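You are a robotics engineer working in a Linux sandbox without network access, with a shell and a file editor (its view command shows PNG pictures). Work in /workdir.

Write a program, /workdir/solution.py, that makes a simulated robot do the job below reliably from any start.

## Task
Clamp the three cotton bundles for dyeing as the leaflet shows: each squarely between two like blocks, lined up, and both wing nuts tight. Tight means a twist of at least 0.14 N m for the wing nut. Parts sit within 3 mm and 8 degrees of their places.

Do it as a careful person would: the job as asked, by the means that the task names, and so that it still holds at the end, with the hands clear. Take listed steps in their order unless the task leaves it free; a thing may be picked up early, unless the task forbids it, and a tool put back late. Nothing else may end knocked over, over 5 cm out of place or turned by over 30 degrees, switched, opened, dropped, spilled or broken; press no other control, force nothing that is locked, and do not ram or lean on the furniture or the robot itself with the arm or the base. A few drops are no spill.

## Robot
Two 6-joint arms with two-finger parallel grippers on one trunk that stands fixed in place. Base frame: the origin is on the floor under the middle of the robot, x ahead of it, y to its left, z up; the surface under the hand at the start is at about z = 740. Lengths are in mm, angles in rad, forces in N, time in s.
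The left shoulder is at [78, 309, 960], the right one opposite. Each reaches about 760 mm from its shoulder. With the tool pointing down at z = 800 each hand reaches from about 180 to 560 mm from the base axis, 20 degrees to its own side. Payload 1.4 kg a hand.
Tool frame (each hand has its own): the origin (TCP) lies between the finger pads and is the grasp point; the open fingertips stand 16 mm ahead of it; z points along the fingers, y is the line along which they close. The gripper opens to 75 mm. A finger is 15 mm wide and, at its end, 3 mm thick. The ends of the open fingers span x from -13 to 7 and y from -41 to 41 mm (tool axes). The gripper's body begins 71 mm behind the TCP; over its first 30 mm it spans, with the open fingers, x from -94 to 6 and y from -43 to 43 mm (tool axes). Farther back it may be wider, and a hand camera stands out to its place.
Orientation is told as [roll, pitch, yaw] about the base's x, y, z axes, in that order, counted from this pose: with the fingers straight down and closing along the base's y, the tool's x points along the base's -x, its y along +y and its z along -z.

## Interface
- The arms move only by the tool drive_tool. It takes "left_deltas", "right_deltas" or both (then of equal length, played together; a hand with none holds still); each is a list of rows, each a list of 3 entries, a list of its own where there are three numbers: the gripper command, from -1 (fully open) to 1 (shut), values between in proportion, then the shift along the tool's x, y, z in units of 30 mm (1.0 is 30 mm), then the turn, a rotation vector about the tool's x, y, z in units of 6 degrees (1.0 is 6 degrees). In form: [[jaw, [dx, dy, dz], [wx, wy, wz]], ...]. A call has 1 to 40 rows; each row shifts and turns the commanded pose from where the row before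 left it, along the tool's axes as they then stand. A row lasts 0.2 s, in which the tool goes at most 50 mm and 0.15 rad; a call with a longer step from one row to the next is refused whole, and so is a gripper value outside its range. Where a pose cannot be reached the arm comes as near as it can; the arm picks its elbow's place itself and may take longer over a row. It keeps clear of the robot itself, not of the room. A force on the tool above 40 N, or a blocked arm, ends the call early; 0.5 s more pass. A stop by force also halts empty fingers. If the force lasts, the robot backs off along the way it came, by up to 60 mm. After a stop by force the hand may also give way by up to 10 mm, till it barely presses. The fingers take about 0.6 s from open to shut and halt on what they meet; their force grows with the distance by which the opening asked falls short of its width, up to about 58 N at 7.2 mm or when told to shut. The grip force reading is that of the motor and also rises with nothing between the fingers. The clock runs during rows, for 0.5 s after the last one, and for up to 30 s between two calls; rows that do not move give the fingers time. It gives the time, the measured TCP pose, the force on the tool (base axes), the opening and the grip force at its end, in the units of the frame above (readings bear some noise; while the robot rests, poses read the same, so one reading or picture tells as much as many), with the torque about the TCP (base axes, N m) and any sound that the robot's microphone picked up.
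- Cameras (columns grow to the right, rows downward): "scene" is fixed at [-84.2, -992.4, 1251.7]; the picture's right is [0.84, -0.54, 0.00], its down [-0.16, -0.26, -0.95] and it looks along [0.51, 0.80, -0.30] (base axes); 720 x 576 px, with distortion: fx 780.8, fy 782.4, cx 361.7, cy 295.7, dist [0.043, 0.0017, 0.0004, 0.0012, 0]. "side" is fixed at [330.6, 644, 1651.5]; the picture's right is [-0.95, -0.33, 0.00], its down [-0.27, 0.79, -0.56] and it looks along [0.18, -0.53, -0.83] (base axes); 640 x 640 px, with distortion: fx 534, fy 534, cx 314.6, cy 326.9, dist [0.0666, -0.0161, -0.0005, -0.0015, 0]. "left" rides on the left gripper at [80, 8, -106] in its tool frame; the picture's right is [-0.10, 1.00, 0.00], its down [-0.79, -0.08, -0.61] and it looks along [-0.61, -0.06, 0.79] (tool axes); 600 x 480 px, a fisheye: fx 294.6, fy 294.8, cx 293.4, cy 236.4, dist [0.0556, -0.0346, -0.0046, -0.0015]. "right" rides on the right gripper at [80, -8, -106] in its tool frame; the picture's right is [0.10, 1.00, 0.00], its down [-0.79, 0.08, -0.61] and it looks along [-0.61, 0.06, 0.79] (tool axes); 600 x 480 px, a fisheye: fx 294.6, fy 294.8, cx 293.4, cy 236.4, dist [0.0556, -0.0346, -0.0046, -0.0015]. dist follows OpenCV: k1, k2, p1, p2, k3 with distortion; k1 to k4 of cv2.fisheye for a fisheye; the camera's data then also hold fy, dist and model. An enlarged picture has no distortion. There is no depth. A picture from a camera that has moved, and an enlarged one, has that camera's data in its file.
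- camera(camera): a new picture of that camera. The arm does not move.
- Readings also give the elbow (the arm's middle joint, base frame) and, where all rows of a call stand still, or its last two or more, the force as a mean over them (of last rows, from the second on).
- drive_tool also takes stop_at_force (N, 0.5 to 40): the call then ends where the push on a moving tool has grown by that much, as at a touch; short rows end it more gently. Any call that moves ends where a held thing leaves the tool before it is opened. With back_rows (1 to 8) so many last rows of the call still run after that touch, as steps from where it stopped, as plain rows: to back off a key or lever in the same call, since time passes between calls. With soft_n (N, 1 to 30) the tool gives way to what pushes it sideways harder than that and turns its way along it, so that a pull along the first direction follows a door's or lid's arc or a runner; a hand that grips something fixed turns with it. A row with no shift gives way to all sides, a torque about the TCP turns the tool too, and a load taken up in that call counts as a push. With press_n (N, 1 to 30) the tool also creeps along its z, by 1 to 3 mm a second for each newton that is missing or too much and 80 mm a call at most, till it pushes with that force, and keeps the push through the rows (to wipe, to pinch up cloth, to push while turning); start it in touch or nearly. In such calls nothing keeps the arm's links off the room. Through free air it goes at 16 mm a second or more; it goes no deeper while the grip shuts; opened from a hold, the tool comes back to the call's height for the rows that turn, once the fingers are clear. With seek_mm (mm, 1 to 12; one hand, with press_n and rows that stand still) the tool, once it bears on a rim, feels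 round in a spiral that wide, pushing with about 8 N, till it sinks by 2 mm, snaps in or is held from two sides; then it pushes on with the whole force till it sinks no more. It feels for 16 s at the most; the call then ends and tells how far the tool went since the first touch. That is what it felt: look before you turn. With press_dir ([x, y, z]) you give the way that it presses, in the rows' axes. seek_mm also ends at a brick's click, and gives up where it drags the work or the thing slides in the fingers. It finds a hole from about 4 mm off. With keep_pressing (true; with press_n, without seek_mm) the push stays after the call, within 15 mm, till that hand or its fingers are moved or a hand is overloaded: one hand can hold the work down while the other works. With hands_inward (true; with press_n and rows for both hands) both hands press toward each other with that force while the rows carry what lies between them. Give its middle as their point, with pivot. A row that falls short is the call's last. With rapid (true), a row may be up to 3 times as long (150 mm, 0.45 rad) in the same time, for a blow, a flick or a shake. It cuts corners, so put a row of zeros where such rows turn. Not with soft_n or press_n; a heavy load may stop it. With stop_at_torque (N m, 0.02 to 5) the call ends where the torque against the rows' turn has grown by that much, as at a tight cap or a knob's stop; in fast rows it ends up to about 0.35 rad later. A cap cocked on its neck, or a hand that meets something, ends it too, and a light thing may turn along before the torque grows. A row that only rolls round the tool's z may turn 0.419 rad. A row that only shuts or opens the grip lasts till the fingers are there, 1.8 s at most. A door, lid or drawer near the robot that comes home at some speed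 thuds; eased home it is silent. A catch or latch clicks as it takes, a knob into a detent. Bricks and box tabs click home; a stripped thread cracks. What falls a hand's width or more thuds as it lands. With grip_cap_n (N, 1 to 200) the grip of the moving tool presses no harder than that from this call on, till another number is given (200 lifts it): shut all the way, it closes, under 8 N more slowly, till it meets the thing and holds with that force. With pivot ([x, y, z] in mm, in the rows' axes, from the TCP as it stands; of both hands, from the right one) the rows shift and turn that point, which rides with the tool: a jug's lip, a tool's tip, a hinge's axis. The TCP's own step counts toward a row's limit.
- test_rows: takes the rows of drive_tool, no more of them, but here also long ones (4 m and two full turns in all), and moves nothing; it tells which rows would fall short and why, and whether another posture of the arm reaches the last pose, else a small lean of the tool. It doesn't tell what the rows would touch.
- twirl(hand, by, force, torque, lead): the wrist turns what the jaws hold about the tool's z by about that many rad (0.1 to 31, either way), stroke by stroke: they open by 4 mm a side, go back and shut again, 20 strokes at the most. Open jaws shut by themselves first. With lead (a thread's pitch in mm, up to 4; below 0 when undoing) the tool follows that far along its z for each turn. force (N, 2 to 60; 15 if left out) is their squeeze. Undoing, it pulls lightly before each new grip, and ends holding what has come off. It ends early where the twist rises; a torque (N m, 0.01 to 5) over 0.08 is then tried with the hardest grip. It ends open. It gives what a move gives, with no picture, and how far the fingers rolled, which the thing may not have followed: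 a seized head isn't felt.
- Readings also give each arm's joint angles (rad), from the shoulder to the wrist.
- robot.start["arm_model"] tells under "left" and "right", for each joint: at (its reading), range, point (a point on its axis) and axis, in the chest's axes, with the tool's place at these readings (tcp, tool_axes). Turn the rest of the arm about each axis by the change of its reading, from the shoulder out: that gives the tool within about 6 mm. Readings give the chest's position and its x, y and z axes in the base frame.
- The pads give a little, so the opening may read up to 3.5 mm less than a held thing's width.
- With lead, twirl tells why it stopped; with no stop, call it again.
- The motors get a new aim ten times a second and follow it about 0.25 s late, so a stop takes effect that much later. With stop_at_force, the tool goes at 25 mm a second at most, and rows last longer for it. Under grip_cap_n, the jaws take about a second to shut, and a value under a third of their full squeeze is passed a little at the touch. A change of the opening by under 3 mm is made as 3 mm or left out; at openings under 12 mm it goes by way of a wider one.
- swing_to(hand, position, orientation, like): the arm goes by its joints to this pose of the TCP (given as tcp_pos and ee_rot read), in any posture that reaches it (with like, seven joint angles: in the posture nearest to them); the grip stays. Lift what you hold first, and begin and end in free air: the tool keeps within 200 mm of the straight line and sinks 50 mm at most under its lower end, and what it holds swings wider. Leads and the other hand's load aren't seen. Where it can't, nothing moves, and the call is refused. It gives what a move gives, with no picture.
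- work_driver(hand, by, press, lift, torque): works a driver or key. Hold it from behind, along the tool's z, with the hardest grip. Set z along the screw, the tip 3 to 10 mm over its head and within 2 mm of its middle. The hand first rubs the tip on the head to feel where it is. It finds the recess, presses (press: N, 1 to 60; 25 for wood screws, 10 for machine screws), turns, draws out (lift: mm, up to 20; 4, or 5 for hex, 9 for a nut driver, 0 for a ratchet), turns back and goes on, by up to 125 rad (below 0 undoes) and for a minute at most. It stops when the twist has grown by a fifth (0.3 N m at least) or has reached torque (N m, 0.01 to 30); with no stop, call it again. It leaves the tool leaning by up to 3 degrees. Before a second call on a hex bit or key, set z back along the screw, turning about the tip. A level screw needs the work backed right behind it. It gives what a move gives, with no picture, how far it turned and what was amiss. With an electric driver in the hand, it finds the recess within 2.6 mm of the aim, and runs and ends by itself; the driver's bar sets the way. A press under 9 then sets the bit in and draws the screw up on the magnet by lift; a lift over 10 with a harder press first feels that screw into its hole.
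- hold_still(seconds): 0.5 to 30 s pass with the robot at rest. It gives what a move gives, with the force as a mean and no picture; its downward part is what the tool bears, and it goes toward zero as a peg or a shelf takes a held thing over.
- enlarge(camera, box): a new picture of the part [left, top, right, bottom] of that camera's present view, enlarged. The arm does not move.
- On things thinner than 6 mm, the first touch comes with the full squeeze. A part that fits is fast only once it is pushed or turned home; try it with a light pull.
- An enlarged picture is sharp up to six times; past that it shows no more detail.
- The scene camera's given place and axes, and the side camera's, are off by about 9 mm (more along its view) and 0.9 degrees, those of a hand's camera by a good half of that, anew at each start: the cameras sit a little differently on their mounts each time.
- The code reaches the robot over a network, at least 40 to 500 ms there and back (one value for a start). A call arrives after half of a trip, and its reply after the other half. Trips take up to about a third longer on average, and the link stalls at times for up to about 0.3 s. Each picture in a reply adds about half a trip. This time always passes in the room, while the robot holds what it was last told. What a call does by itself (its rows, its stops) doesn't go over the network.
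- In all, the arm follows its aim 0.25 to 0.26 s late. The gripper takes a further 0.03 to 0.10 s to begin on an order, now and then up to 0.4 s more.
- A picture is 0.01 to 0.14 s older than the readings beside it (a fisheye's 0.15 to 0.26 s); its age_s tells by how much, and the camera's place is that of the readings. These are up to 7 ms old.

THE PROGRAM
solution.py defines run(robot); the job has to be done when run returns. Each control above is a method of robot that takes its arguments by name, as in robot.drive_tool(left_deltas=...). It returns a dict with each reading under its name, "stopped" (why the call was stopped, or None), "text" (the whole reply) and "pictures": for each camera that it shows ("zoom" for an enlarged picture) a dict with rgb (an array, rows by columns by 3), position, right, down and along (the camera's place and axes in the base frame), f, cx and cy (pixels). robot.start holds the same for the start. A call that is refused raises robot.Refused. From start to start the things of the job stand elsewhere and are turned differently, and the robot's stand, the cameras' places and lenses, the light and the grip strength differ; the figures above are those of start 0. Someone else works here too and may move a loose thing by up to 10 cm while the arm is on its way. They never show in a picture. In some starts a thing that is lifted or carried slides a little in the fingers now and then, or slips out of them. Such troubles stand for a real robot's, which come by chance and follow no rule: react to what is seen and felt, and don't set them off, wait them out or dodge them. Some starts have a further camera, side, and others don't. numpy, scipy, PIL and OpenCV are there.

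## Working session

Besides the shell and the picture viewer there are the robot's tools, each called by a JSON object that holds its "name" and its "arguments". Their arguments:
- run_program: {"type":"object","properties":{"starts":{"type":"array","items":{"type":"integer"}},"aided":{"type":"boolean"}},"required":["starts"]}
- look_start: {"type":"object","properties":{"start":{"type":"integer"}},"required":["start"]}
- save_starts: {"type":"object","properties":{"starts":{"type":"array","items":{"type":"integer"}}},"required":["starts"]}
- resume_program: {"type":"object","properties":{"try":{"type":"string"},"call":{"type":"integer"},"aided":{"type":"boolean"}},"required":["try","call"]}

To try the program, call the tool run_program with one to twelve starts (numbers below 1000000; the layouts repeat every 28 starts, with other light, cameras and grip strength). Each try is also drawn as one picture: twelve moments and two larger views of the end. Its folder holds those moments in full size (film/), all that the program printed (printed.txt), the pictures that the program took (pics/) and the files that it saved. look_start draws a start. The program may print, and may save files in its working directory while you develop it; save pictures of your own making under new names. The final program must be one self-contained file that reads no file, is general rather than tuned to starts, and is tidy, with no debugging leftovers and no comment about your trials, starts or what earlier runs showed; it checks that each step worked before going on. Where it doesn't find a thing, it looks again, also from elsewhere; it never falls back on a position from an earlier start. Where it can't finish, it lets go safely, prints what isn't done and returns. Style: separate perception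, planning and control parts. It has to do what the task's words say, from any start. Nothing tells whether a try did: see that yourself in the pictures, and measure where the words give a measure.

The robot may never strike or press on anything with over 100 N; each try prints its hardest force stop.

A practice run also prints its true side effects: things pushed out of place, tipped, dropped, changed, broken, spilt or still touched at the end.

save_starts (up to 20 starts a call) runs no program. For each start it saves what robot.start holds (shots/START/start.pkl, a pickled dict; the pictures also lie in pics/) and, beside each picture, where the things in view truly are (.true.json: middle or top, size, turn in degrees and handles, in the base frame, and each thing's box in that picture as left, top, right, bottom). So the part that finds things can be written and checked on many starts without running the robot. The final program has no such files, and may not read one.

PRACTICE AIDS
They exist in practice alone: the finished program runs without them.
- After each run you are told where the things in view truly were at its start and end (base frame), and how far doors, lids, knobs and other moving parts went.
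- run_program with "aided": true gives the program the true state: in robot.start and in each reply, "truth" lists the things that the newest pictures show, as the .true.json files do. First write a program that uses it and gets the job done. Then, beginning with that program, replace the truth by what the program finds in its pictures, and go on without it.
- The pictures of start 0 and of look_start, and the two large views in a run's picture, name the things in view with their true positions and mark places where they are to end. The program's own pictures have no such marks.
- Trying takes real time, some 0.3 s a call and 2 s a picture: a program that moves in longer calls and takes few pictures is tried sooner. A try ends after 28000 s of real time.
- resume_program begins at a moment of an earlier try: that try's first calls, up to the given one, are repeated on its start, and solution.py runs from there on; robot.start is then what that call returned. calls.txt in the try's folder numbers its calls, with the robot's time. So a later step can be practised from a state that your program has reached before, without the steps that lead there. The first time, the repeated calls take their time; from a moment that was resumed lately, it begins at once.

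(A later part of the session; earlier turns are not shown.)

```bash
cd /workdir/dev; cat p3_arm.py p6_control.py
```

```text
# ======================================================================================
# Perception: one estimate of the arms' errors and the parts' places
# ======================================================================================

UNKNOWNS = 132


class Estimate:
    """A Kalman filter over everything that the pictures tell about."""

    def __init__(self):
        self.covariance = np.zeros((UNKNOWNS, UNKNOWNS))
        self.unknowns = []

    def doubt(self, uncertain):
        return uncertain.slope @ self.covariance @ uncertain.slope.T + np.diag(np.square([0.1] * 3 + [0.001] * 3))

    def weigh(self, uncertain, fit):
        """The correction of all unknowns that a fit of this pose asks for, its gain, and its surprise."""
        doubt = self.doubt(uncertain)
        axes = np.kron(np.eye(2), uncertain.value[:3, :3].T @ fit.place[:3, :3])
        information = axes @ fit.information @ axes.T
        damping = np.linalg.inv(np.eye(6) + information @ doubt)
        force = damping @ (information @ twist_between(uncertain.value, fit.place) + axes @ fit.pull)
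        spread = self.covariance @ uncertain.slope.T
        return spread @ force, spread @ damping @ information @ spread.T, math.sqrt(abs(force @ doubt @ force))

    def absorb(self, uncertain, fit):
        correction, gain, _ = self.weigh(uncertain, fit)
        self.covariance -= (gain + gain.T) / 2
        for unknown in self.unknowns:
            unknown.correct(correction[unknown.rows])


class Uncertain:
    """A pose, and how a small twist of it depends on the estimate's unknowns."""

    def __init__(self, value, rows=slice(0, 0), slope=0.0):
        self.value = value
        self.slope = np.zeros((6, UNKNOWNS))
        self.slope[:, rows] = slope

    def __matmul__(self, other):
        return Uncertain(self.value @ other.value, slice(None), adjoint(inverse(other.value)) @ self.slope + other.slope)

    def inverse(self):
        return Uncertain(inverse(self.value), slice(None), -adjoint(self.value) @ self.slope)


class Unknown:
    """A pose or a list of numbers in the estimate; a spread is a list of standard deviations."""

    def __init__(self, estimate, value, spread):
        first = estimate.unknowns[-1].rows.stop if estimate.unknowns else 0
        self.rows = slice(first, first + len(spread))
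        self.covariance = estimate.covariance
        self.value = value
        self.loosen(spread)
        estimate.unknowns.append(self)

    def loosen(self, spread, kept=1.0):
        self.covariance[self.rows] *= kept
        self.covariance[:, self.rows] *= kept
        self.covariance[self.rows, self.rows] += np.diag(np.square(spread))

    def reset(self, value, spread):
        self.value = value
        self.loosen(spread, kept=0.0)

    def correct(self, step):
        self.value = self.value + step if self.value.ndim == 1 else self.value @ twist_pose(step)

    def uncertain(self):
        return Uncertain(self.value, self.rows, np.eye(6))


def spread(sideways, up, tilt, yaw):
    """Standard deviations of a twist, from millimetres and degrees."""
    return np.array([sideways, sideways, up, tilt * DEG, tilt * DEG, yaw * DEG])


SHOULDER_OUT, UPPER_ARM, FOREARM, WRIST_LINK = 20.0, 264.0, 252.2, 74.0
WRIST_IN_TOOL = np.array([-44.0, 0.0, -166.3])
JOINT_RANGES = np.array([(-1.6, 1.6), (-1.2, 1.9), (0.36, 2.65), (-1.1, 1.70), (-1.35, 1.35), (-1.98, 1.98)])
HAND_OUTPOSTS = [(80, 0, -106), (0, 25, -85), (0, -25, -85), (-70, 25, -85), (-70, -25, -85)]
PLATFORM_CORNER = (196, 450, 862)
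ARM_ERRORS = np.r_[np.array([0.6, 1.0, 1.0, 4.0, 4.0, 6.0, 1.0, 1.0, 1.0, 0.25, 0.7, 0.25]) * DEG, 20, 20, 20]
DRIFT = spread(1.4, 1.0, 0.3, 0.25)


class Arm:
    """An arm's readings, and how its true pose differs from them.

    The joints are: azimuth, upper arm from upright, bend of elbow, bend of wrist, lean, roll.
    The errors are an offset for each, six terms of sag and a shift of the whole arm; what they
    leave out is the drift, which holds only near the pose at which it was seen.
    """

    def __init__(self, name, estimate, reply):
        self.name = name
        self.side = 1 if name == 'left' else -1
        self.root = np.array([60.0, 300.0 * self.side, 960.0])
        self.errors = Unknown(estimate, np.zeros(len(ARM_ERRORS)), ARM_ERRORS)
        self.drift = Unknown(estimate, np.eye(4), DRIFT)
        self.mount = Unknown(estimate, np.eye(4), spread(4, 6, 0.5, 0.5))
        self.calibrated = False
        self.read = None
        self.note(reply)
        self.fisheye = View(reply['pictures'][name])
        self.lens = inverse(self.read) @ self.fisheye.pose
        usual = tool_pose(self.point(0.0, 420, 820), 0.0, 0.15)
        position_is_about_right = Fit(usual, 1.0, 1.0, np.diag([1 / 5 ** 2] * 3 + [0] * 3), np.zeros(6))
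        estimate.absorb(self.uncertain(usual), position_is_about_right)

    def note(self, reply):
        turned = Rotation.from_euler('xyz', reply[self.name + '_ee_rot']).as_matrix()
        read = pose(turned @ FINGERS_DOWN, reply[self.name + '_tcp_pos'])
        self.opening = reply[self.name + '_grip_width']
        if self.read is not None:
            step = twist_between(self.read, read)
            kept = math.exp(-(length(step[:3]) + 150 * length(step[3:])) / 150)
            self.drift.value = blend(np.eye(4), self.drift.value, kept)
            self.drift.loosen(DRIFT * math.sqrt(1 - kept ** 2), kept)
        self.read = read

    def point(self, azimuth, radius, z):
        return np.r_[(self.root + radius * heading(azimuth))[:2], z]

    def polar(self, point):
        x, y = point[:2] - self.root[:2]
        return math.atan2(y, x), math.hypot(x, y)

    def joints(self, tool):
        """The joint angles for a pose; beyond the arm's length, those of the stretched arm."""
        x, y, z = apply(tool, WRIST_IN_TOOL) - self.root
        azimuth = math.atan2(y, x)
        local = rotation((0, 0, -azimuth)) @ tool[:3, :3]
        lean = math.asin(max(-1.0, min(1.0, local[1, 2])))
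        slope = math.atan2(local[0, 2], local[2, 2]) % (2 * math.pi)
        roll = math.atan2(-local[1, 0], local[1, 1])
        out = math.hypot(x, y) - SHOULDER_OUT - WRIST_LINK * math.sin(slope)
        up = z - WRIST_LINK * math.cos(slope)
        cosine = (out * out + up * up - UPPER_ARM ** 2 - FOREARM ** 2) / (2 * UPPER_ARM * FOREARM)
        elbow = math.acos(max(-1.0, min(1.0, cosine)))
        upper = math.atan2(out, up) - math.atan2(FOREARM * math.sin(elbow), UPPER_ARM + FOREARM * math.cos(elbow))
        return np.array([azimuth, upper, elbow, slope - upper - elbow, lean, roll])

    def forward(self, joints):
        azimuth, upper, elbow, wrist, lean, roll = joints
        slopes = np.cumsum([upper, elbow, wrist])
        links = np.array([UPPER_ARM, FOREARM, WRIST_LINK])
        centre = self.point(azimuth, SHOULDER_OUT + links @ np.sin(slopes), self.root[2] + links @ np.cos(slopes))
        turned = Rotation.from_euler('ZYX', (azimuth, slopes[2], -lean)).as_matrix() @ rotation((0, 0, -roll))
        return pose(turned, centre - turned @ WRIST_IN_TOOL)

    def skeleton(self, tool):
        """Points along the middle of the arm, from the shoulder to the palm and out to the camera."""
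        azimuth, upper, elbow = self.joints(tool)[:3]
        knots = [self.point(azimuth, SHOULDER_OUT, self.root[2])]
        for link, slope in ((UPPER_ARM, upper), (FOREARM, upper + elbow)):
            knots.append(knots[-1] + link * (math.sin(slope) * heading(azimuth) + (0, 0, math.cos(slope))))
        knots += list(apply(tool, [WRIST_IN_TOOL, (-44, 0, -80), (60, 0, -106)]))
        return np.vstack([np.linspace(a, b, 5) for a, b in zip(knots, knots[1:])])

    def true_pose(self, read, errors=None):
        errors = self.errors.value if errors is None else errors
        joints = self.joints(read)
        upper, forearm, hand = np.cumsum(joints[1:4])
        sag = errors[6:12] * np.sin([upper, forearm, hand, joints[5] + math.pi / 2, joints[4], joints[5]])
        bent = joints + errors[:6] + (0, sag[0], sag[1], sag[2] + sag[3], sag[4] + sag[5], 0)
        return shift(*errors[12:]) @ self.forward(bent) @ inverse(self.forward(joints)) @ read

    def reading_for(self, tool, rounds=3):
        """What the arm must read for the tool to truly stand at this pose."""
        read = tool
        for _ in range(rounds):
            read = read @ inverse(self.true_pose(read) @ self.drift.value) @ tool
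        return read

    def slack(self, tool):
        """How far the joints stay inside their ranges at this pose; below zero it is out of reach."""
        joints = self.joints(self.reading_for(tool, rounds=1))
        return float(np.minimum(joints - JOINT_RANGES[:, 0], JOINT_RANGES[:, 1] - joints).min())

    def meets_body(self, tool):
        """Whether the camera or the hand would come too near the robot's platform or the arm's own foot."""
        outposts = apply(self.reading_for(tool, rounds=1), HAND_OUTPOSTS)
        return bool((np.abs(outposts) < PLATFORM_CORNER).all(1).any()) or self.polar(outposts[0])[1] < 105

    @property
    def pose(self):
        return self.true_pose(self.read) @ self.drift.value

    def uncertain(self, read=None):
        read = self.read if read is None else read
        tool = self.true_pose(read)
        slope = [twist_between(tool, self.true_pose(read, self.errors.value + 1e-4 * step)) / 1e-4
                 for step in np.eye(len(ARM_ERRORS))]
        return Uncertain(tool, self.errors.rows, np.transpose(slope)) @ self.drift.uncertain()

    def camera_in_tool(self):
        return Uncertain(self.lens) @ self.mount.uncertain()


ON_TABLE = spread(1000, 0.3, 0.3, 60)
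NUDGED = spread(2.5, 0.3, 0.3, 4)
IN_FINGERS = spread(2.5, 2.0, 3, 3)
BAR_IN_FINGERS = np.array([2.5, 0.2, 2.0, 0.3 * DEG, 3 * DEG, 0.15 * DEG])


class Part:
    """A thing of the job.  Its holder is None for the table, else the base or an arm."""

    def __init__(self, shape, estimate):
        self.shape = shape
        self.local = Unknown(estimate, np.eye(4), ON_TABLE)
        self.holder = None
        self.found = False

    def put(self, holder, place, doubt):
        """From now on the part moves with this holder; `place` is its pose in the room."""
        self.holder = holder
        self.local.reset(place if holder is None else inverse(holder.pose) @ place,
                         np.r_[doubt[:5], min(doubt[5], self.shape.symmetry / 4)])

    def play(self):
        """How the part may shift on its holder."""
        if self.holder is None:
            return NUDGED
        return BAR_IN_FINGERS if self.shape is BAR else IN_FINGERS

    @property
    def pose(self):
        return self.local.value if self.holder is None else self.holder.pose @ self.local.value

    @property
    def position(self):
        return self.pose[:3, 3]

    def uncertain(self):
        return self.local.uncertain() if self.holder is None else self.holder.uncertain() @ self.local.uncertain()


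# ======================================================================================
# Control
# ======================================================================================

FAST, SLOW, CREEP = 36.0, 12.0, 4.0      # millimetres in a row
ROW_TURN = 0.13
MOST_ROWS = 40


class Trouble(Exception):
    """A step went wrong, and has to be planned anew."""


def rows_between(start, end, jaw, speed):
    """The rows of a straight move between two readings."""
    twist = twist_between(start, end)
    count = max(1, math.ceil(max(length(twist[:3]) / speed, length(twist[3:]) / ROW_TURN)))
    return [[jaw, (rotation(-twist[3:] * k / count) @ twist[:3] / count / 30).tolist(),
             (twist[3:] / count / (6 * DEG)).tolist()] for k in range(count)]


class Hand:
    """Moves an arm's tool to true poses, and works its gripper."""

    def __init__(self, robot, planner, arm):
        self.robot, self.planner, self.arm = robot, planner, arm
        self.jaw = -1.0
        self.reply = robot.start

    def _still(self, count):
        return [[self.jaw, [0, 0, 0], [0, 0, 0]]] * count

    def _send(self, rows, **options):
        """Play the rows; tells whether they ran to their end."""
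        for first in range(0, len(rows), MOST_ROWS):
            self.reply = self.robot.drive_tool(**{self.arm.name + '_deltas': rows[first:first + MOST_ROWS]}, **options)
            self.arm.note(self.reply)
            if self.reply['stopped']:
                return False
        return True

    def drive(self, *legs, speed=FAST, rest=2, **options):
        """Go along each leg, a list of poses, with a pause between one leg and the next."""
        rows, at = [], self.arm.read
        for leg in legs:
            for tool in leg:
                read = self.arm.reading_for(tool)
                rows += rows_between(at, read, self.jaw, speed)
                at = read
            rows += self._still(1)
        if not self._send(rows + self._still(rest - 1), **options):
            raise Trouble(self.reply['stopped'])
        if length((self.arm.read - at)[:3, 3]) > 15:
            raise Trouble('the arm did not get there')

    def _run_up(self, goal):
        """A pose from which the joints come to the goal always the same way, which takes up their play."""
        sideways = heading(self.arm.polar(goal[:3, 3])[0] + math.pi / 2)
        return pose(rotation((0, 0, 1 * DEG)) @ goal[:3, :3], goal[:3, 3] + 4 * sideways + (0, 0, 6))

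    def travel(self, goal):
        """Go to a pose in free air, over the top of whatever stands between."""
        goal = self.planner.within_reach(self.arm, goal)
        run_up = self._run_up(goal)
        step = twist_between(self.arm.pose, goal)
        near = length((goal - self.arm.pose)[:2, 3]) < 12 and length(step[3:]) < 0.2
        route = [] if near else self.planner.route(self.arm, run_up)
        self.drive(*[leg for leg in (route[:1], route[1:], [run_up], [goal]) if leg])

    def rise(self, height, speed=SLOW):
        self.drive([self.planner.within_reach(self.arm, shift(z=height) @ self.arm.pose)], speed=speed)

    def stir(self, tool, width):
        """Circle ever wider about a pose, so that a hole which rests on a stud finds it."""
        self.drive([shift(*(1 + (width - 1) * share) * heading(6 * math.pi * share)) @ tool
                    for share in np.linspace(0, 1, 34)] + [tool], speed=SLOW)

    def set_opening(self, opening):
        """The fingers go to this opening during the next move."""
        self.jaw = 1 - 2 * opening / WIDEST_OPENING

    def open(self, opening):
        self.set_opening(opening)
        self._send(self._still(3))

    def close(self, force):
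        """Shut the fingers with this force; gives the width of what they hold."""
        self.jaw = 1.0
        self._send(self._still(6), grip_cap_n=force)
        return self.arm.opening

    def parked(self):
        azimuth, radius = self.arm.polar(self.arm.pose[:3, 3])
        return azimuth * self.arm.side > 0 and self.arm.pose[2, 3] > TABLE_Z + 150

    def park(self):
        azimuth = 25 * DEG * self.arm.side
        self.travel(tool_pose(self.arm.point(azimuth, 280, 940), azimuth, PITCHES[0]))
```

```bash
cd /workdir/dev; cat p5_plan.py
```

```text
# ======================================================================================
# Planning
# ======================================================================================

@dataclass
class Grip:
    """How a kind of part is held."""
    width: float
    force: float
    tip_height: float                    # of the fingertips over the part's underside
    yaw: float = 0.0                     # of the tool in the part's frame
    across: float = 0.0                  # from the part's origin to the middle between the jaws
    pitch: float = 14 * DEG              # the one that suits best

    @property
    def opening(self):
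        return min(WIDEST_OPENING, round(self.width + 22))

    @property
    def release(self):
        return round(self.width + 11)


GRIPS = {'round': Grip(38, 30, 7.0), 'square': Grip(33.6, 30, 7.0), 'triangle': Grip(37.5, 30, 7.0, across=6.25),
         'bundle': Grip(52, 15, 4.5), 'bar': Grip(40, 55, 3.0, pitch=3 * DEG), 'nut': Grip(36, 25, 6.0, yaw=math.pi / 2)}
STUD_GRIP = Grip(6, 55, 50)
PITCHES = np.array([14, 3, 24, -8, 33, 41, 46]) * DEG
FINE_PITCHES = PITCHES[:4]
PAD_MIDDLE, FINGERTIP = (-1.0, 0.0, 11.0), [(6.5, 0.0, 16.0), (-6.5, 0.0, 16.0)]
LOOK_HEIGHT = 45.0
EASY_REACH = 490.0
IMPOSSIBLE = 100.0


def grasp_pose(grip, pitch, flip=0.0):
    """The tool's pose in the frame of a part that it grips."""
    tool = tool_pose((0, 0, 0), 0.0, pitch)
    tool[:3, 3] = -apply(tool, PAD_MIDDLE)[0], 0, grip.tip_height - apply(tool, FINGERTIP)[:, 2].min()
    return shift(y=grip.across) @ turn(z=grip.yaw + flip) @ tool


def squared_in_jaws(held):
    """The pose in the tool's frame that a part takes when the jaws shut on its flat y faces."""
    across = np.array([0.0, math.copysign(1, held[1, 1]), 0.0])
    return pose(rotation(np.cross(held[:3, 1], across)) @ held[:3, :3], held[:3, 3] * (1, 0, 1))


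def tool_yaw(tool):
    return math.atan2(-tool[0, 1], tool[1, 1])


def gap(shape, place, part, floor=0.0):
    """About the least distance, up to 40 mm, from a shape at a pose to what of a part rises above the floor."""
    bodies = [body for body in part.shape.bodies if part.position[2] + body.vertices[:, 2].max() > floor]
    points = apply(inverse(part.pose) @ place, shape.points)
    points = points[(points[:, 2] < part.shape.height + 40) & (np.hypot(*points[:, :2].T) < part.shape.radius + 60)]
    if not len(points) or not bodies:
        return 40.0
    edges = apply(inverse(place) @ part.pose, np.vstack([body.points for body in bodies]))
    return float(min(*(body.distance(points).min() for body in bodies), shape.distance(edges).min(), 40.0))


@dataclass
class Move:
    """An arm that takes a part by a grasp, and the pose to which it is to bring the part."""
    cost: float
    arm: Arm
    grasp: np.ndarray
    goal: np.ndarray


def easiest(moves):
    return min((move for move in moves if move.cost < IMPOSSIBLE), key=lambda move: move.cost, default=None)


class Planner:
    """Chooses arms, grasps, places and paths from what the scene knows."""

    def __init__(self, scene):
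        self.scene = scene

    def clearance(self, shape, place, *ignored, floor=0.0):
        return min((gap(shape, place, part, floor) for part in self.scene.standing(*ignored)), default=40.0)

    # ---------------------------------------------------------------- paths

    @staticmethod
    def within_reach(arm, tool):
        """The pose, drawn in or raised forward as far as the elbow and the wrist need it."""
        for _ in range(40):
            elbow, wrist = arm.joints(arm.reading_for(tool, rounds=1))[2:4]
            azimuth = arm.polar(tool[:3, 3])[0]
            if elbow < JOINT_RANGES[2, 0] - 0.03:
                tool = shift(*-4 * heading(azimuth)) @ tool
            elif wrist > JOINT_RANGES[3, 1]:
                tool = pose(rotation(1.5 * DEG * heading(azimuth - math.pi / 2)) @ tool[:3, :3], tool[:3, 3])
            else:
                break
        return tool

    def sweep(self, arm, start, end):
        """Poses from start to end, round the arm's root and the way that the wrist can turn."""
        def unfold(tool):
            azimuth, radius = arm.polar(tool[:3, 3])
            yaw = azimuth + wrap(tool_yaw(tool) - azimuth)
            return np.array([azimuth, radius, tool[2, 3], yaw]), turn(z=-yaw) @ pose(tool[:3, :3])

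        (first, first_lean), (last, last_lean) = unfold(start), unfold(end)
        count = 1 + int(max(length(end[:3, 3] - start[:3, 3]) / 30, abs(last[3] - first[3]) / 0.25))
        poses = []
        for share in np.linspace(0, 1, count + 1):
            azimuth, radius, z, yaw = first + (last - first) * share
            tool = level_pose(*arm.point(azimuth, radius, z), yaw) @ blend(first_lean, last_lean, share)
            poses.append(self.within_reach(arm, tool))
        return poses

    def route(self, arm, goal):
        """Up, across and down to the goal, no higher than is needed to pass well clear of things."""
        start = arm.pose
        bodies = [(gripper_shape(5 * math.ceil(arm.opening / 5)), np.eye(4))]
        bodies += [(part.shape, part.local.value) for part in self.scene.parts if part.holder is arm]
        for height in TABLE_Z + np.array([40, 65, 90, 115, 135, 160]):
            path = self.sweep(arm, *(shift(z=max(0, height - tool[2, 3])) @ tool for tool in (start, goal)))
            if all(self.clearance(shape, tool @ local) > 14 for tool in path for shape, local in bodies) \
                    and not any(map(arm.meets_body, path)):
                break
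        return path

    @staticmethod
    def facing(arm, position, target):
        """The tool's pose at a position from which its camera has the target in the free part of its picture."""
        yaw, pitch = math.atan2(*(target - position)[1::-1]), 0.0
        for _ in range(3):
            sight = target - apply(tool_pose(position, yaw, pitch), arm.lens[:3, 3])
            pitch = math.atan2(length(sight[:2]), -sight[2]) - 17 * DEG
        return tool_pose(position, yaw, pitch)

    def watch_poses(self, watcher, worker, tool):
        """Two poses from which the watcher together best sees the bar's ends past the worker at this pose."""
        base = self.scene.base.pose
        middle = apply(base, (0, 0, 60))
        ends = apply(base, [(x, 0, z) for x in STUDS for z in (BOARD_TOP + 10, STUD_TOP + 15)])
        busy, gripper, back = worker.skeleton(tool), gripper_shape(40), inverse(tool)

        def keeps_off(watching):
            return nearest(np.vstack([watcher.skeleton(watching), watching[:3, 3]]), np.vstack([busy, ends])) > 150

        poses, gains = [], []
        for offset, radius, z in itertools.product(range(-60, 31, 10), range(240, 600, 50), range(900, 1110, 40)):
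            position = watcher.point(watcher.polar(middle)[0] - offset * DEG * watcher.side, radius, z)
            watching = self.facing(watcher, position, middle)
            if not 230 < position[0] < 560 or watcher.slack(watching) < 0.05 or watcher.meets_body(watching) \
                    or not keeps_off(watching):
                continue
            eye = apply(watching, watcher.lens[:3, 3])
            free = ~gripper.hides(apply(back, eye), apply(back, ends), 12.0)
            free &= [nearest(np.linspace(eye, end, 20), busy[:15]) > 60 for end in ends]
            sights = ends[1::2] - eye
            worth = (0.1 + 0.9 * free.reshape(2, 2).all(1)) * (400 / np.linalg.norm(sights, axis=1)) ** 2
            worth *= ramp(unit(eye - middle)[2], 0.2, 0.45)
            poses.append(watching)
            gains.append([w * (np.eye(3) - np.outer(s, s)) for w, s in zip(worth, unit(sights))])
        gains = np.array(gains)
        doubts = np.trace(np.linalg.inv(gains[:, None] + gains + 0.05 * np.eye(3)), axis1=3, axis2=4).sum(2)
        for pair in np.transpose(np.unravel_index(np.argsort(doubts, axis=None), doubts.shape)):
            if all(map(keeps_off, self.sweep(watcher, *(poses[k] for k in pair)))):
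                return [poses[k] for k in pair]

    # ---------------------------------------------------------------- grasps

    def strain(self, arm, tool, opening, *ignored):
        """How awkward it is to work at this pose of the tool; at least IMPOSSIBLE where it cannot be done."""
        slack = min(arm.slack(tool), arm.slack(shift(z=30) @ tool) + 0.02)
        gripper = gripper_shape(opening)
        heights = apply(tool, gripper.corners)[:, 2]
        if slack < 0 or heights[gripper.corners[:, 2] < -20].min() < TABLE_Z + 7 or arm.meets_body(tool):
            return IMPOSSIBLE * (2 + abs(slack))
        clearance = self.clearance(gripper, tool, *ignored, floor=heights.min() - 1.0)
        if clearance < 2.5:
            return IMPOSSIBLE + 2.5 - clearance
        return 4 * max(0.0, 0.2 - slack) + max(0.0, 1 - clearance / 12) + 0.15 * abs(arm.joints(tool)[5])

    def best_turn(self, arm, part, place, grasp, opening=None):
        """The least strain of holding the part at a place by this grasp, and the place turned to suit."""
        opening = opening or GRIPS[part.shape.name].release
        turned = [place @ like for like in part.shape.likenesses()]
        return min(((self.strain(arm, each @ grasp, opening, part), each) for each in turned),
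                   key=lambda option: option[0])

    def pickups(self, part, pitches, offsets=(0,)):
        """For each arm and way to hold the part: its cost, the arm and the grasp."""
        grip = GRIPS[part.shape.name]
        flips = (0.0, math.pi) if grip.across else (0.0,)
        for arm, pitch, flip, offset in itertools.product(self.scene.arms, pitches, flips, offsets):
            if arm.polar(part.position)[1] < 720 + abs(offset):
                grasp = shift(offset) @ grasp_pose(grip, pitch, flip)
                strain, turned = self.best_turn(arm, part, part.pose, grasp, grip.opening)
                if strain < IMPOSSIBLE:
                    cost = strain + 2.5 * abs(pitch - grip.pitch) + abs(offset) / 60
                    yield cost, arm, inverse(part.pose) @ turned @ grasp

    def direct(self, part, goal):
        """The easiest way to take the part to the goal in one go, or None."""
        return easiest(Move(cost + self.best_turn(arm, part, goal, grasp)[0], arm, grasp, goal) for cost, arm, grasp
                       in self.pickups(part, FINE_PITCHES, (0, -30, 30) if part.shape is BAR else (0,)))

    def free_spots(self, part, kept_free=()):
        """Points on the table with room for the part, each with how much room there is."""
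        grid = np.array([(x, y, TABLE_Z + 5) for x in range(240, 620, 20) for y in range(-640, 660, 20)], float)
        room = np.array([self.scene.room_on_table(point) for point in grid]) - 12
        for shape, place in [(other.shape, other.pose) for other in self.scene.standing(part)] + list(kept_free):
            room = np.minimum(room, shape.solids[0].distance(apply(inverse(place), grid)))
        room -= part.shape.radius
        return zip(grid[room > 12] - (0, 0, 5), room[room > 12])

    def relay(self, part, receiver, kept_free=()):
        """A move that sets the part down on the table where the receiving arm gets at it well, or None."""
        pickups = sorted(self.pickups(part, PITCHES), key=lambda pickup: pickup[0])
        spots, moves = list(self.free_spots(part, kept_free)), []
        for arm in {pickup[1] for pickup in pickups}:
            def awkwardness(spot):
                point, room = spot
                return (max(0, abs(receiver.polar(point)[1] - 370) - 80) / 25 + max(0, arm.polar(point)[1] - 480) / 80
                        + max(0, 50 - room) / 15 + length(point - part.position) / 400)

            for spot in sorted(spots, key=awkwardness)[:8]:
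                azimuths = [each.polar(spot[0])[0] for each in (arm, receiver)]
                goal = level_pose(*spot[0], np.mean(azimuths) - GRIPS[part.shape.name].yaw)
                moves += [Move(cost + awkwardness(spot) + self.best_turn(arm, part, goal, grasp)[0], arm, grasp, goal)
                          for cost, _, grasp in [pickup for pickup in pickups if pickup[1] is arm][:4]]
        return easiest(moves)

    # ---------------------------------------------------------------- the base

    @staticmethod
    def stretch(arm, base_pose):
        """By how much the studs lie outside the ring in which the arm works at ease."""
        radii = [arm.polar(apply(base_pose, (x, 0, 0)))[1] for x in (*STUDS, 0)]
        return max(max(radii) - EASY_REACH, 260 - min(radii))

    def builder(self):
        """The arm that reaches the base best."""
        return min(self.scene.arms, key=lambda arm: self.stretch(arm, self.scene.base.pose))

    def base_move(self):
        """Where to slide the base so that one arm reaches both studs: the path, and the parts in its way."""
        base, best = self.scene.base, (math.inf, None, [])
        steps = range(-200, 201, 20)
        goals = [level_pose(*base.position + (x, y, 0), yaw_of(base.pose) + yaw * DEG)
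                 for x in steps for y in steps for yaw in (0, -12, 12, -25, 25, -40, 40)]
        options = []
        for goal in goals:
            stretch = min(self.stretch(arm, goal) for arm in self.scene.arms)
            if stretch < -8:
                ends = apply(goal, [(x, 0, 0) for x in STUDS]) - apply(base.pose, [(x, 0, 0) for x in STUDS])
                twist = abs(wrap(yaw_of(goal) - yaw_of(base.pose)))
                options.append((np.linalg.norm(ends, axis=1).mean() + 100 * twist + 2 * max(0, stretch + 25), goal))
        for cost, goal in sorted(options, key=lambda option: option[0]):
            if cost > best[0]:
                break
            if min(self.scene.room_on_table(corner) for corner in apply(goal, BASE.solids[0].vertices)) < 15:
                continue
            path = [blend(base.pose, goal, share) for share in np.linspace(0, 1, 6)[1:]]
            gaps = {part: [BASE.solids[0].distance(apply(inverse(place) @ part.pose, part.shape.corners)).min()
                           for place in path] for part in self.scene.standing(base) if part.holder is None}
            in_way = [part for part in gaps if min(gaps[part]) < 10 or gaps[part][-1] < 22]
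            cost += sum(1000 if part.shape is BAR else 90 for part in in_way)
            best = min(best, (cost, path, in_way), key=lambda option: option[0])
        return best[1:]

    def stud_grasp(self, path):
        """The easiest arm and grasp by which to slide the base along the path, or None."""
        base, moves = self.scene.base, []
        for arm, x, pitch, yaw in itertools.product(self.scene.arms, STUDS, PITCHES[:5], np.arange(0, 360, 20) * DEG):
            grasp = shift(x) @ turn(z=yaw) @ grasp_pose(STUD_GRIP, pitch)
            cost = sum(self.strain(arm, place @ grasp, 40, base) for place in (base.pose, path[-1]))
            travel = length((path[-1] @ grasp - base.pose @ grasp)[:3, 3])
            moves.append(Move(cost + abs(pitch) - travel / 30, arm, grasp, path[-1]))
        return easiest(moves)
```

```bash
cd /workdir/dev; cat p7_job.py m_nut.py tail.py build.py lib.py ed.py lg.sh
```

```text
# ======================================================================================
# The job
# ======================================================================================

# Poses for looking over the table: azimuth to the arm's own side, radius, height, pitch.
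LOOKOUTS = [(-22, 340, 930, 15), (-22, 460, 910, 15), (15, 400, 930, 15), (-45, 400, 900, 15),
            (0, 270, 900, 8), (35, 330, 900, 15), (0, 500, 880, 22)]
TRIES = 4
JUST_SET = spread(1.5, 1.5, 2.5, 2.5)
JOGGED = spread(0.7, 0.1, 0.05, 0.3)


class Unfinished(Exception):
    """The job cannot be brought to its end."""


@dataclass
class Slot:
    """A place on the base, and the part that has been brought there."""
    label: str
    shape: Shape
    place: np.ndarray
    part: Part = None


def leaflet_slots():
    """The places in the order in which the leaflet fills them."""
    def blocks(label, z):
        return [Slot(f'{label} {shape.name} block', shape, shift(*POCKETS[shape.name], z)) for shape in BLOCKS]

    bundles = [Slot(f'bundle on the {name} block', BUNDLE, shift(x, 0, POCKET_FLOOR + 16))
               for name, (x, _) in POCKETS.items()]
    bar = Slot('bar', BAR, shift(z=POCKET_FLOOR + 52))
    return blocks('lower', POCKET_FLOOR) + bundles + blocks('upper', POCKET_FLOOR + 36) + [bar]


class Job:
    def __init__(self, robot):
        self.scene = Scene(robot)
        self.base = self.scene.base
        self.planner = Planner(self.scene)
        self.hands = {arm: Hand(robot, self.planner, arm) for arm in self.scene.arms}
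        self.slots = leaflet_slots()
        self.taken_from = None

    def hand_for(self, arm):
        """This arm's hand, once the other one is out of its way."""
        for other, hand in self.hands.items():
            if other is not arm and not hand.parked():
                hand.park()
        return self.hands[arm]

    # ---------------------------------------------------------------- looking

    def look_from(self, arm, azimuth, radius, z, pitch):
        hand = self.hand_for(arm)
        azimuth *= DEG * arm.side
        hand.set_opening(WIDEST_OPENING)
        hand.travel(tool_pose(arm.point(azimuth, radius, z), azimuth, pitch * DEG))
        if not arm.calibrated:
            self.scene.calibrate_camera(arm)
        self.scene.scan(arm)

    def search(self):
        """Look from one place after another until every part is found."""
        for lookout, arm in itertools.product(LOOKOUTS, self.scene.arms):
            if all(part.found for part in self.scene.parts):
                return
            self.look_from(arm, *lookout)

    def survey(self):
        for arm in self.scene.arms:
            self.scene.calibrate_camera(arm)
            self.scene.scan(arm)
        for arm, lookout in itertools.product(self.scene.arms, LOOKOUTS[:3]):
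            self.look_from(arm, *lookout)
        self.search()
        for arm in self.scene.arms:
            arm.errors.loosen(0.2 * ARM_ERRORS)

    def inspect(self, arm, part):
        """Measure a part that the hand stands over."""
        part.local.loosen(NUDGED if part.holder is None else JUST_SET)
        seen = part in self.scene.scan(arm)
        if part.found and (part.holder is not None or part.shape is NUT):
            seen = self.scene.measure_closely(arm, part)
        if not seen:
            part.put(None, part.pose, ON_TABLE)
            part.found = False
            raise Trouble(f'the {part.shape.name} is not where it was')

    def check_hold(self, arm, part):
        """Measure how the part sits in the fingers."""
        if not self.scene.measure_closely(arm, part):
            part.local.loosen(2 * part.play())
            if not self.scene.measure(self.scene.wide_view(arm), part):
                raise Trouble(f'the {part.shape.name} is not seen in the hand')

    # ---------------------------------------------------------------- taking and setting down

    def stand_over(self, hand, part, grasp):
        """Bring the tool by sight to above a pose that is given in the part's frame; gives that pose."""
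        planned = part.pose
        tool = planned @ grasp
        for _ in range(3):
            hand.travel(shift(z=LOOK_HEIGHT) @ tool)
            self.inspect(hand.arm, part)
            aimed, tool = tool, part.shape.turned_like(part.pose, planned) @ grasp
            change = twist_between(aimed, tool)
            if length(change[:3]) > 30 or length(change[3:]) > 0.3:
                break
            if length(change[:3]) < 2.5:
                return tool
        raise Trouble(f'the {part.shape.name} has moved')

    def take(self, part, move):
        hand, grip = self.hand_for(move.arm), GRIPS[part.shape.name]
        hand.set_opening(grip.opening)
        tool = self.stand_over(hand, part, move.grasp)
        if self.planner.clearance(gripper_shape(grip.opening), tool, part) < 0.5:
            raise Trouble(f'no room to take the {part.shape.name}')
        hand.drive([tool], speed=SLOW)
        if abs(hand.close(grip.force) - grip.width + 1) > 5:
            raise Trouble(f'the fingers missed the {part.shape.name}')
        self.taken_from = part.holder, part.pose
        part.put(hand.arm, part.pose, spread(1.5, 0.5, 1.5, 2))
        if part.shape is BAR:
            part.local.reset(squared_in_jaws(part.local.value), 0.6 * part.play())
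        hand.rise(LOOK_HEIGHT)

    def let_go(self, hand, part, holder):
        part.put(holder, part.pose, JUST_SET)
        hand.open(GRIPS[part.shape.name].release)
        hand.rise(LOOK_HEIGHT)

    def set_down(self, part, goal):
        """Set a held part on the table."""
        hand = self.hands[part.holder]
        goal = self.planner.best_turn(hand.arm, part, goal, inverse(part.local.value))[1]
        hand.travel(shift(z=LOOK_HEIGHT) @ goal @ inverse(part.local.value))
        self.scene.scan(hand.arm)
        hand.drive([goal @ inverse(part.local.value)], speed=SLOW)
        self.let_go(hand, part, None)
        part.put(None, flat_on_table(part.pose), NUDGED)

    def relay(self, part, receiver, kept_free=()):
        move = self.planner.relay(part, receiver, kept_free)
        if move is None:
            raise Trouble(f'no way to move the {part.shape.name}')
        self.take(part, move)
        self.set_down(part, move.goal)

    # ---------------------------------------------------------------- the base

    def slide_base(self, path):
        move = self.planner.stud_grasp(path)
        if move is None:
            raise Trouble('no stud is within reach')
        hand = self.hand_for(move.arm)
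        hand.set_opening(40)
        hand.drive([self.stand_over(hand, self.base, move.grasp)], speed=SLOW)
        if not 2 < hand.close(STUD_GRIP.force) < 9:
            raise Trouble('the fingers missed the stud')
        hand.drive([place @ move.grasp for place in path], speed=SLOW)
        self.base.put(None, path[-1], spread(8, 0.3, 0.3, 8))
        hand.open(40)
        hand.rise(LOOK_HEIGHT + 20)
        self.inspect(hand.arm, self.base)

    def position_base(self):
        """One step toward having the base where an arm reaches all of it; tells whether it is there."""
        if self.planner.stretch(self.planner.builder(), self.base.pose) <= 0:
            return True
        path, in_way = self.planner.base_move()
        if in_way:
            arm = min(self.scene.arms, key=lambda arm: self.planner.stretch(arm, path[-1]))
            self.relay(in_way[0], arm, [(BASE, place) for place in path])
        elif path:
            self.slide_base(path)
        return path is None

    # ---------------------------------------------------------------- stacking

    def sight(self, arm, part):
        """Measure both the held part and the base."""
        self.base.local.loosen(JOGGED)
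        part.local.loosen(0.3 * IN_FINGERS)
        seen = self.base in self.scene.scan(arm)
        self.check_hold(arm, part)
        return seen

    def line_up(self, hand, part, place, within):
        """Bring the held part by sight to a place in the base's frame."""
        for _ in range(4):
            hand.travel(self.base.pose @ place @ inverse(part.local.value))
            if not self.sight(hand.arm, part) and within > 2:
                raise Trouble('the base is not where it was')
            miss = twist_between(self.base.pose @ place, part.pose)
            log('  line_up', _fmt(miss))
            if length(miss[:2]) < within and abs(miss[5]) * part.shape.radius < within:
                return

    def insert(self, part, slot):
        hand = self.hands[part.holder]
        goal = self.planner.best_turn(hand.arm, part, self.base.pose @ slot.place, inverse(part.local.value))[1]
        place = inverse(self.base.pose) @ goal
        self.line_up(hand, part, shift(z=35) @ place, 6)
        self.line_up(hand, part, shift(z=10) @ place, 0.5)
        hand.drive([self.base.pose @ shift(z=-0.5) @ place @ inverse(part.local.value)], speed=CREEP)
        log('  down', _fmt(twist_between(self.base.pose @ place, part.pose)))
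        self.let_go(hand, part, self.base)
        self.inspect(hand.arm, part)

    def watch(self, hand, stands, bar):
        """Measure the bar and the base from each stand; gives where its holes are from the studs' tips."""
        self.base.local.loosen(0.5 * JOGGED)
        bar.local.loosen(0.3 * bar.play())
        if isinstance(bar.holder, Arm):
            bar.holder.drift.loosen(0.5 * DRIFT)
        for stand in sorted(stands, key=lambda stand: length((stand - hand.arm.pose)[:3, 3])):
            if length((stand - hand.arm.pose)[:3, 3]) > 15:
                hand.travel(stand)
            self.scene.measure_ends(hand.arm, bar)
        holes = apply(inverse(self.base.pose) @ bar.pose, [(x, 0, 0) for x in STUDS])
        misses = holes[np.argsort(holes[:, 0])] - [(x, 0, STUD_TOP) for x in STUDS]
        log('  watch', misses[0], misses[1], _err(self, bar)[-45:])
        return misses

    def fit_bar(self, bar, slot):
        hand = self.hands[bar.holder]
        goal = self.planner.best_turn(hand.arm, bar, self.base.pose @ slot.place, inverse(bar.local.value))[1]
        turned = pose((inverse(self.base.pose) @ goal)[:3, :3])

        def over_studs(first, second):
            """The tool's pose at which the holes are so high over the studs' tips."""
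            lean = shift(z=STUD_TOP + (first + second) / 2) @ turn(y=(first - second) / (STUDS[1] - STUDS[0]))
            return self.base.pose @ lean @ turned @ inverse(bar.local.value)

        def engage(end, *heights):
            hand.drive([over_studs(*heights)], speed=CREEP)
            for width in (3.0, 4.5, None):
                if watch()[end, 2] < -2.8:
                    return True
                if width:
                    hand.stir(over_studs(*heights), width)
            return False

        hand.travel(over_studs(22, 28))
        watcher = next(other for other in self.hands.values() if other is not hand)
        watcher.set_opening(WIDEST_OPENING)
        watch = functools.partial(self.watch, watcher, self.planner.watch_poses(watcher.arm, hand.arm, over_studs(8, 8)), bar)
        for _ in range(4):
            watch()
            for _ in range(3):
                hand.travel(over_studs(4, 10))
                if np.abs((watch() - [(0, 0, 4), (0, 0, 10)]) * (1, 1, 0.5)).max() < 1.0:
                    break
            if engage(0, -5, 3) and engage(1, -7, -5):
                hand.drive([over_studs(-12, -12)], speed=CREEP)
                if watch()[:, 2].max() < -8:
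                    break
            hand.rise(30, CREEP)
        else:
            raise Trouble('the bar does not go over the studs')
        hand.drive([over_studs(*[slot.place[2, 3] - STUD_TOP - 0.5] * 2)], speed=CREEP)
        self.let_go(hand, bar, self.base)
        watch()

    def sits(self, part, slot):
        miss = twist_between(slot.shape.turned_like(slot.place, part.local.value), part.local.value)
        log('  sits', slot.label, _fmt(miss))
        return length(miss[:2]) < 2.0 and abs(miss[2]) < 2.5 and length(miss[3:5]) < 3.5 * DEG and abs(miss[5]) < 4 * DEG

    def fill(self, slot):
        """One step toward having a part in the slot; tells whether it is there."""
        used = [other.part for other in self.slots if other is not slot]
        parts = [part for part in self.scene.standing(*used) if part.shape is slot.shape]
        parts = [part for part in parts if part.holder is self.base] or parts
        if not parts:
            raise Trouble(f'no {slot.shape.name} is found')
        moves = [(self.planner.direct(part, self.base.pose @ slot.place), part) for part in parts]
        moves = [(move, part) for move, part in moves if move]
        if not moves:
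            part = min(parts, key=lambda part: min(arm.polar(part.position)[1] for arm in self.scene.arms))
            self.relay(part, self.planner.builder())
            return False
        move, part = min(moves, key=lambda option: option[0].cost)
        self.take(part, move)
        self.check_hold(move.arm, part)
        (self.fit_bar if part.shape is BAR else self.insert)(part, slot)
        slot.part = part if self.sits(part, slot) else None
        return slot.part is not None

    # ---------------------------------------------------------------- the whole

    def recover(self):
        """Empty the hands, take them clear of things, and find what is missing."""
        for arm, hand in self.hands.items():
            for part in self.scene.parts:
                if part.holder is arm and abs(arm.opening - GRIPS[part.shape.name].width) < 6:
                    self.set_down(part, flat_on_table(self.taken_from[1]))
                elif part.holder is arm:
                    part.put(None, flat_on_table(part.pose), ON_TABLE)
                    part.found = False
            if hand.jaw > 0.99:
                hand.open(min(WIDEST_OPENING, arm.opening + 14))
            if arm.pose[2, 3] < TABLE_Z + 130 and not all(part.found for part in self.scene.parts):
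                hand.rise(TABLE_Z + 140 - arm.pose[2, 3], FAST)
                self.scene.scan(arm)
        self.search()

    def persist(self, label, step, *arguments):
        """Repeat a step until it tells that it is done."""
        troubled = False
        for _ in range(TRIES):
            try:
                if troubled:
                    self.recover()
                troubled = False
                if step(*arguments):
                    return
            except Trouble:
                troubled = True
        raise Unfinished(label)

    def run(self):
        self.survey()
        self.persist('the base is out of reach', self.position_base)
        for slot in self.slots:
            self.persist(slot.label, self.fill, slot)


def run(robot):
    Job(robot).run()
def main(job):
    sc,pl,base=job.scene,job.planner,job.base; bar=sc.bar
    bar.local.reset(BAR.turned_like(shift(z=64),bar.local.value),spread(.4,.3,.2,.15))
    nuts=[p for p in sc.parts if p.shape is NUT]
    nut=[n for n in nuts if n.holder is not None][0]; arm=nut.holder; hand=job.hands[arm]; x=-130
    stud=base.pose@shift(x,0,STUD_TOP); az=arm.polar(stud[:3,3])[0]
    yaw0=az+math.pi/2
    def place(h,turned=0):
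        p=shift(x,0,STUD_TOP+h); t=base.pose@p@inverse(nut.local.value)
        return p@turn(z=yaw0-turned-tool_yaw(t))
    def tool(h,turned=0): return base.pose@place(h,turned)@inverse(nut.local.value)
    def look(wide=False):
        base.local.loosen(.5*JOGGED); nut.local.loosen(.1*IN_FINGERS)
        if wide:
            v=sc.wide_view(arm); sc.measure(v,bar); sc.measure(v,base)
        v=sc.close_view(arm,np.vstack([apply(nut.pose,NUT.corners),apply(base.pose,[(x+a,b,76) for a in(-22,22) for b in(-22,22)])]),4)
        for p in (bar,base,nut): sc.measure(v,p)
        log('  nut',_abs(shift(-x,0,-STUD_TOP)@inverse(base.pose)@nut.pose))
    look(True)
    for t in (0,0,.5,1,1.5,2,2.5,3.14): hand.travel(tool(10,t)) if t==0 else hand.drive([tool(10,t)]); look(True)
    hand.drive([tool(10,t) for t in np.linspace(3.14,0,12)])
    for t in (0,0): hand.travel(tool(8,t)); look()
    checkpoint(job,'hover')
    hand.drive([tool(2)],speed=CREEP); look()
    hand.drive([tool(-1)],speed=CREEP); look()
    hand.drive([tool(-3)],speed=CREEP); look()
    for k in range(4):
        hand.drive([tool(-3-.5*s,math.pi*s) for s in np.linspace(k/4,k/4+.25,7)[1:]]); look()
    hand.open(50); nut.put(base,nut.pose,JUST_SET); sc.measure_closely(arm,nut)
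    log([t for t in _ST['truth'] if 'nut' in t['name'] or 'base' in t['name']])


# ---------------------------------------------------------------- development only
import pickle as _pickle, time as _time, traceback as _tb
np.set_printoptions(precision=1, suppress=True, linewidth=200)
_LOG = open('log.txt', 'w'); _FITS = []; _ST = dict(call=0, truth=None, t=0)
def log(*a): print('[%d %.0fs]' % (_ST['call'], _ST['t']), *a, file=_LOG, flush=True)
def _fmt(t): return '(%.1f %.1f %.1f|%.1f %.1f %.1f)' % (*t[:3], *(t[3:] / DEG))
def _abs(p): return '(%.1f %.1f %.1f yaw %.1f tilt %.1f)' % (*p[:3, 3], yaw_of(p) / DEG, tilt_of(p) / DEG)
class _Proxy:
    def __init__(s, robot): s._r = robot; s.start = robot.start; s.Refused = robot.Refused
    def __getattr__(s, name):
        def call(**k):
            _ST['call'] += 1
            try: r = getattr(s._r, name)(**k)
            except Exception as e: log('REFUSED', name, e); raise
            if r.get('truth'): _ST['truth'] = r['truth']
            if 'time' in r: _ST['t'] = r['time']
            if name not in ('camera', 'enlarge'):
                h = 'left' if 'left_deltas' in k or k.get('hand') == 'left' else 'right'
                o = {a: b for a, b in k.items() if 'deltas' not in a}
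                log(name, h, len(k.get(h + '_deltas', [])), o or '', r.get(h + '_tcp_pos'), 'F', r.get(h + '_mean force') or r.get(h + '_force'), 'T', r.get(h + '_wrist_torque'), 'w', r.get(h + '_grip_width'), r.get(h + '_gripper_force'), r['stopped'] or '',
                    *[l for l in r['text'].split('\n') if (':' not in l[:26] and 'joints allow' not in l) or 'sound' in l.lower() or 'heard' in l.lower()][:3])
            return r
        return call
def _true(part):
    T = _ST['truth']
    if not T: return None
    if isinstance(T, dict): T = T['things']
    c = [t for t in T if part.shape.name in t['name'].split()]
    if not c: return None
    t = min(c, key=lambda t: length(np.array(t['centre'][:2]) - part.position[:2]))
    z = t['foot_top_z'][0] if not t.get('tilt') or part.shape is BASE else t['centre'][2] - part.shape.height / 2
    return level_pose(*t['centre'][:2], z, t['yaw'] * DEG), t.get('tilt', 0)
def _err(job, part):
    t = _true(part)
    if t is None: return ''
    d = part.position - t[0][:3, 3]; out = 'err %s %.1f' % (d, wrap(yaw_of(part.pose) - yaw_of(t[0]), part.shape.symmetry) / DEG)
    b = _true(job.base)
    if b is not None and part is not job.base and part.holder is not None:
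        a = inverse(job.base.pose) @ part.pose; c = inverse(b[0]) @ t[0]
        out = 'onbase est %s true %s %s' % (_abs(a), _abs(c), t[1])
    return out
_match = match
def match(view, shape, expected, doubt):
    fit = _match(view, shape, expected, doubt)
    nm = lambda s: s.name if s.name != 'finger' else round(np.abs(s.corners[:, 1]).min() * 2)
    _FITS.append(dict(call=getattr(view, 'call', 0), shape=nm(shape), expected=expected, doubt=doubt, screens=[(nm(s), p, m) for s, p, m in view.screens], place=fit.place, support=fit.support, shown=fit.shown))
    return fit
def _wrap(cls, name, after):
    f = getattr(cls, name)
    def g(self, *a, **k):
        r = f(self, *a, **k); after(self, r, *a); return r
    setattr(cls, name, g)
_wrap(Scene, '_view', lambda s, v, *a: setattr(v, 'call', _ST['call']))
def _m(tag):
    def after(s, ok, view, part, *a):
        f = _FITS[-1]
        log(' ', tag, '#%d' % (len(_FITS) - 1), part.shape.name, s.parts.index(part), 'OK' if ok else 'FAIL', 'sup %.2f shown %.2f d %.0f' % (f['support'], f['shown'], length(f['place'][:3, 3])), _fmt(twist_between(f['expected'], f['place'])), _err(s, part) if ok else '')
    return after
_wrap(Scene, 'measure', _m('measure')); _wrap(Scene, '_adopt', _m('adopt'))
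_wrap(Scene, 'calibrate_camera', lambda s, ok, arm: log('calibrate', arm.calibrated, '%.2f' % max(f['support'] for f in _FITS[-7:]), _fmt(twist_between(np.eye(4), arm.mount.value))))
def _state(job):
    s = job.scene; H = [None, s.base] + s.arms
    return dict(cov=s.estimate.covariance.copy(), values=[u.value for u in s.estimate.unknowns], parts=[(H.index(p.holder), p.found) for p in s.parts], table=s.table_outline,
                arms=[(a.read, a.lens, a.opening, job.hands[a].jaw) for a in s.arms], slots=[s.parts.index(x.part) if x.part else None for x in getattr(job, 'slots', [])],
                lenses={a.name: {k: v for k, v in job.scene.robot.start['pictures'][a.name].items() if k != 'rgb'} for a in s.arms}, call=_ST['call'])
def _restore(job, st):
    s = job.scene; H = [None, s.base] + s.arms
    s.estimate.covariance[:] = st['cov']; s.table_outline = st['table']
    for u, v in zip(s.estimate.unknowns, st['values']): u.value = v
    for p, (h, f) in zip(s.parts, st['parts']): p.holder, p.found = H[h], f
    for a, (r, l, o, j) in zip(s.arms, st['arms']): a.read, a.lens, a.opening, job.hands[a].jaw = r, l, o, j
    for x, i in zip(getattr(job, 'slots', []), st['slots']): x.part = None if i is None else s.parts[i]
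def checkpoint(job, tag):
    _pickle.dump(_state(job), open('state_%04d.pkl' % _ST['call'], 'wb')); log('CHECKPOINT', tag)
def report(job):
    for a in job.scene.arms: log(a.name, 'errors', a.errors.value[:12] / DEG, a.errors.value[12:])
    for i, p in enumerate(job.scene.parts): log(i, p.shape.name, _abs(p.pose) if p.found else 'MISSING')
def _trace(name):
    if not hasattr(Job, name): return
    f = getattr(Job, name)
    def g(self, *a, **k):
        d = lambda x: '%s%d' % (x.shape.name, self.scene.parts.index(x)) if isinstance(x, Part) else getattr(x, 'label', None) or (x.arm.name if hasattr(x, 'arm') else '')
        if name in CHECKPOINTS: checkpoint(self, name + ' ' + ' '.join(map(d, a)))
        else: log('>', name, *map(d, a))
        try: return f(self, *a, **k)
        except Trouble as e: log('TROUBLE in', name, e); raise
    setattr(Job, name, g)
CHECKPOINTS = ['fill', 'position_base', 'screw_down', 'tighten', 'rake']
for _n in CHECKPOINTS + ['survey', 'take', 'set_down', 'recover', 'relay', 'slide_base', 'insert', 'start_nut', 'fit_bar']: _trace(_n)
RESUME = None; MAIN = None
def run(robot):
    px = _Proxy(robot); t0 = _time.process_time()
    if RESUME:
        st = _pickle.loads(__import__('base64').b64decode(RESUME)); _ST['call'] = st['call']
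        px.start = dict(robot.start, pictures={k: dict(v, rgb=np.zeros((480, 600, 3))) for k, v in st['lenses'].items()})
    job = Job(px)
    if RESUME: _restore(job, st)
    try: MAIN(job) if MAIN else job.run()
    except Exception: log(_tb.format_exc()); print(_tb.format_exc().strip().split("\n")[-1])
    report(job); checkpoint(job, 'end'); _pickle.dump(_FITS, open('fits.pkl', 'wb'))
    print('calls', _ST['call'], 'sim', _ST['t'], 'cpu %.0f' % (_time.process_time() - t0), 'missing', [p.shape.name for p in job.scene.parts if not p.found])
"""build.py [final] [main=FILE] [resume=STATE.pkl]"""
import glob,sys,base64,os
d=os.path.dirname(os.path.abspath(__file__)); a=dict((x.split('=')+[1])[:2] for x in sys.argv[1:])
s=''.join(open(f).read() for f in sorted(glob.glob(d+'/p[0-9]_*.py')))
import re
s=re.sub(r'\n{4,}','\n\n\n',s)
if 'final' not in a:
    s+=open(d+'/tail.py').read()
    if 'resume' in a: s+='RESUME = %r\n'%base64.b64encode(open(a['resume'],'rb').read()).decode()
    if 'main' in a: s+=open(a['main']).read()+'\nMAIN = main\n'
compile(s,'solution.py','exec'); open(d+'/../solution.py','w').write(s); print(len(s.split('\n')),'lines')
import glob,os,pickle,sys
_d=os.path.dirname(os.path.abspath(__file__))
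for _f in sorted(glob.glob(_d+'/p[0-9]_*.py')): exec(compile(open(_f).read(),_f,'exec'))
from mont import mont
sys.path.insert(0,'/workdir')
np.set_printoptions(precision=2,suppress=True,linewidth=200)
def overlay(view,items,S=2,crop=None):
    im=cv2.resize(view.rgb.astype(np.uint8),None,fx=S,fy=S,interpolation=cv2.INTER_CUBIC); allp=[]
    for shape,place in items:
        e=project_edges(view,shape,place); allp.append(e.uv)
        for p,o in zip(e.uv,e.outline): cv2.circle(im,tuple(int(round(x*16)) for x in (p+.5)*S-.5),14,(255,0,255) if o else (0,255,0),-1,cv2.LINE_AA,4)
    if crop and len(np.vstack(allp)):
        p=np.vstack(allp)*S; c=(p.min(0)+p.max(0))/2; r=(p.max(0)-p.min(0)).max()/2+crop
        im=cv2.getRectSubPix(im,(int(2*r),int(2*r)),tuple(c))
    return im
def true_pose(t): return level_pose(t['centre'][0],t['centre'][1],t['foot_top_z'][0],t['yaw']*DEG)
def reading_pose(r,h): return pose(Rotation.from_euler('xyz',r[h+'_ee_rot']).as_matrix()@FINGERS_DOWN,r[h+'_tcp_pos'])
def restored(run,call):
    from layouts import start
    run=run if '/' in run else glob.glob(f'/workdir/runs/{run}*')[0]
    fs=sorted(glob.glob(run+'/state_*.pkl')); f=[x for x in fs if int(x[-8:-4])<=call][-1]; st=pickle.load(open(f,'rb'))
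    class R: pass
    r=R(); r.start=start(int(run.split('start')[-1])%28); job=Job(r)
    t=open(_d+'/tail.py').read(); exec(t[t.index('def _restore'):t.index('def checkpoint')],globals()); _restore(job,st); return job
def sub(f,a,b,n=1):
    s=open(f).read(); assert s.count(a)>=1,(f,a[:60]); assert n==0 or s.count(a)==n,(f,a[:60],s.count(a)); open(f,'w').write(s.replace(a,b))
def between(f,a,b,new):
    s=open(f).read(); i=s.index(a); j=s.index(b,i) if b else len(s); open(f,'w').write(s[:i]+new+s[j:])
#!/bin/bash
# lg.sh RUN [from] [to] : short log
f=$(ls -d /workdir/runs/$1* | head -1)/log.txt
awk -v a=${2:-0} -v b=${3:-99999} '/^\[/{n=substr($1,2)+0} n>=a&&n<=b' $f | grep -E "${4:-CHECKPOINT|TROUBLE|> |line_up|down|sits|FAIL|REFUSED|Error|stop|reach}" | cut -c1-${5:-170}
```

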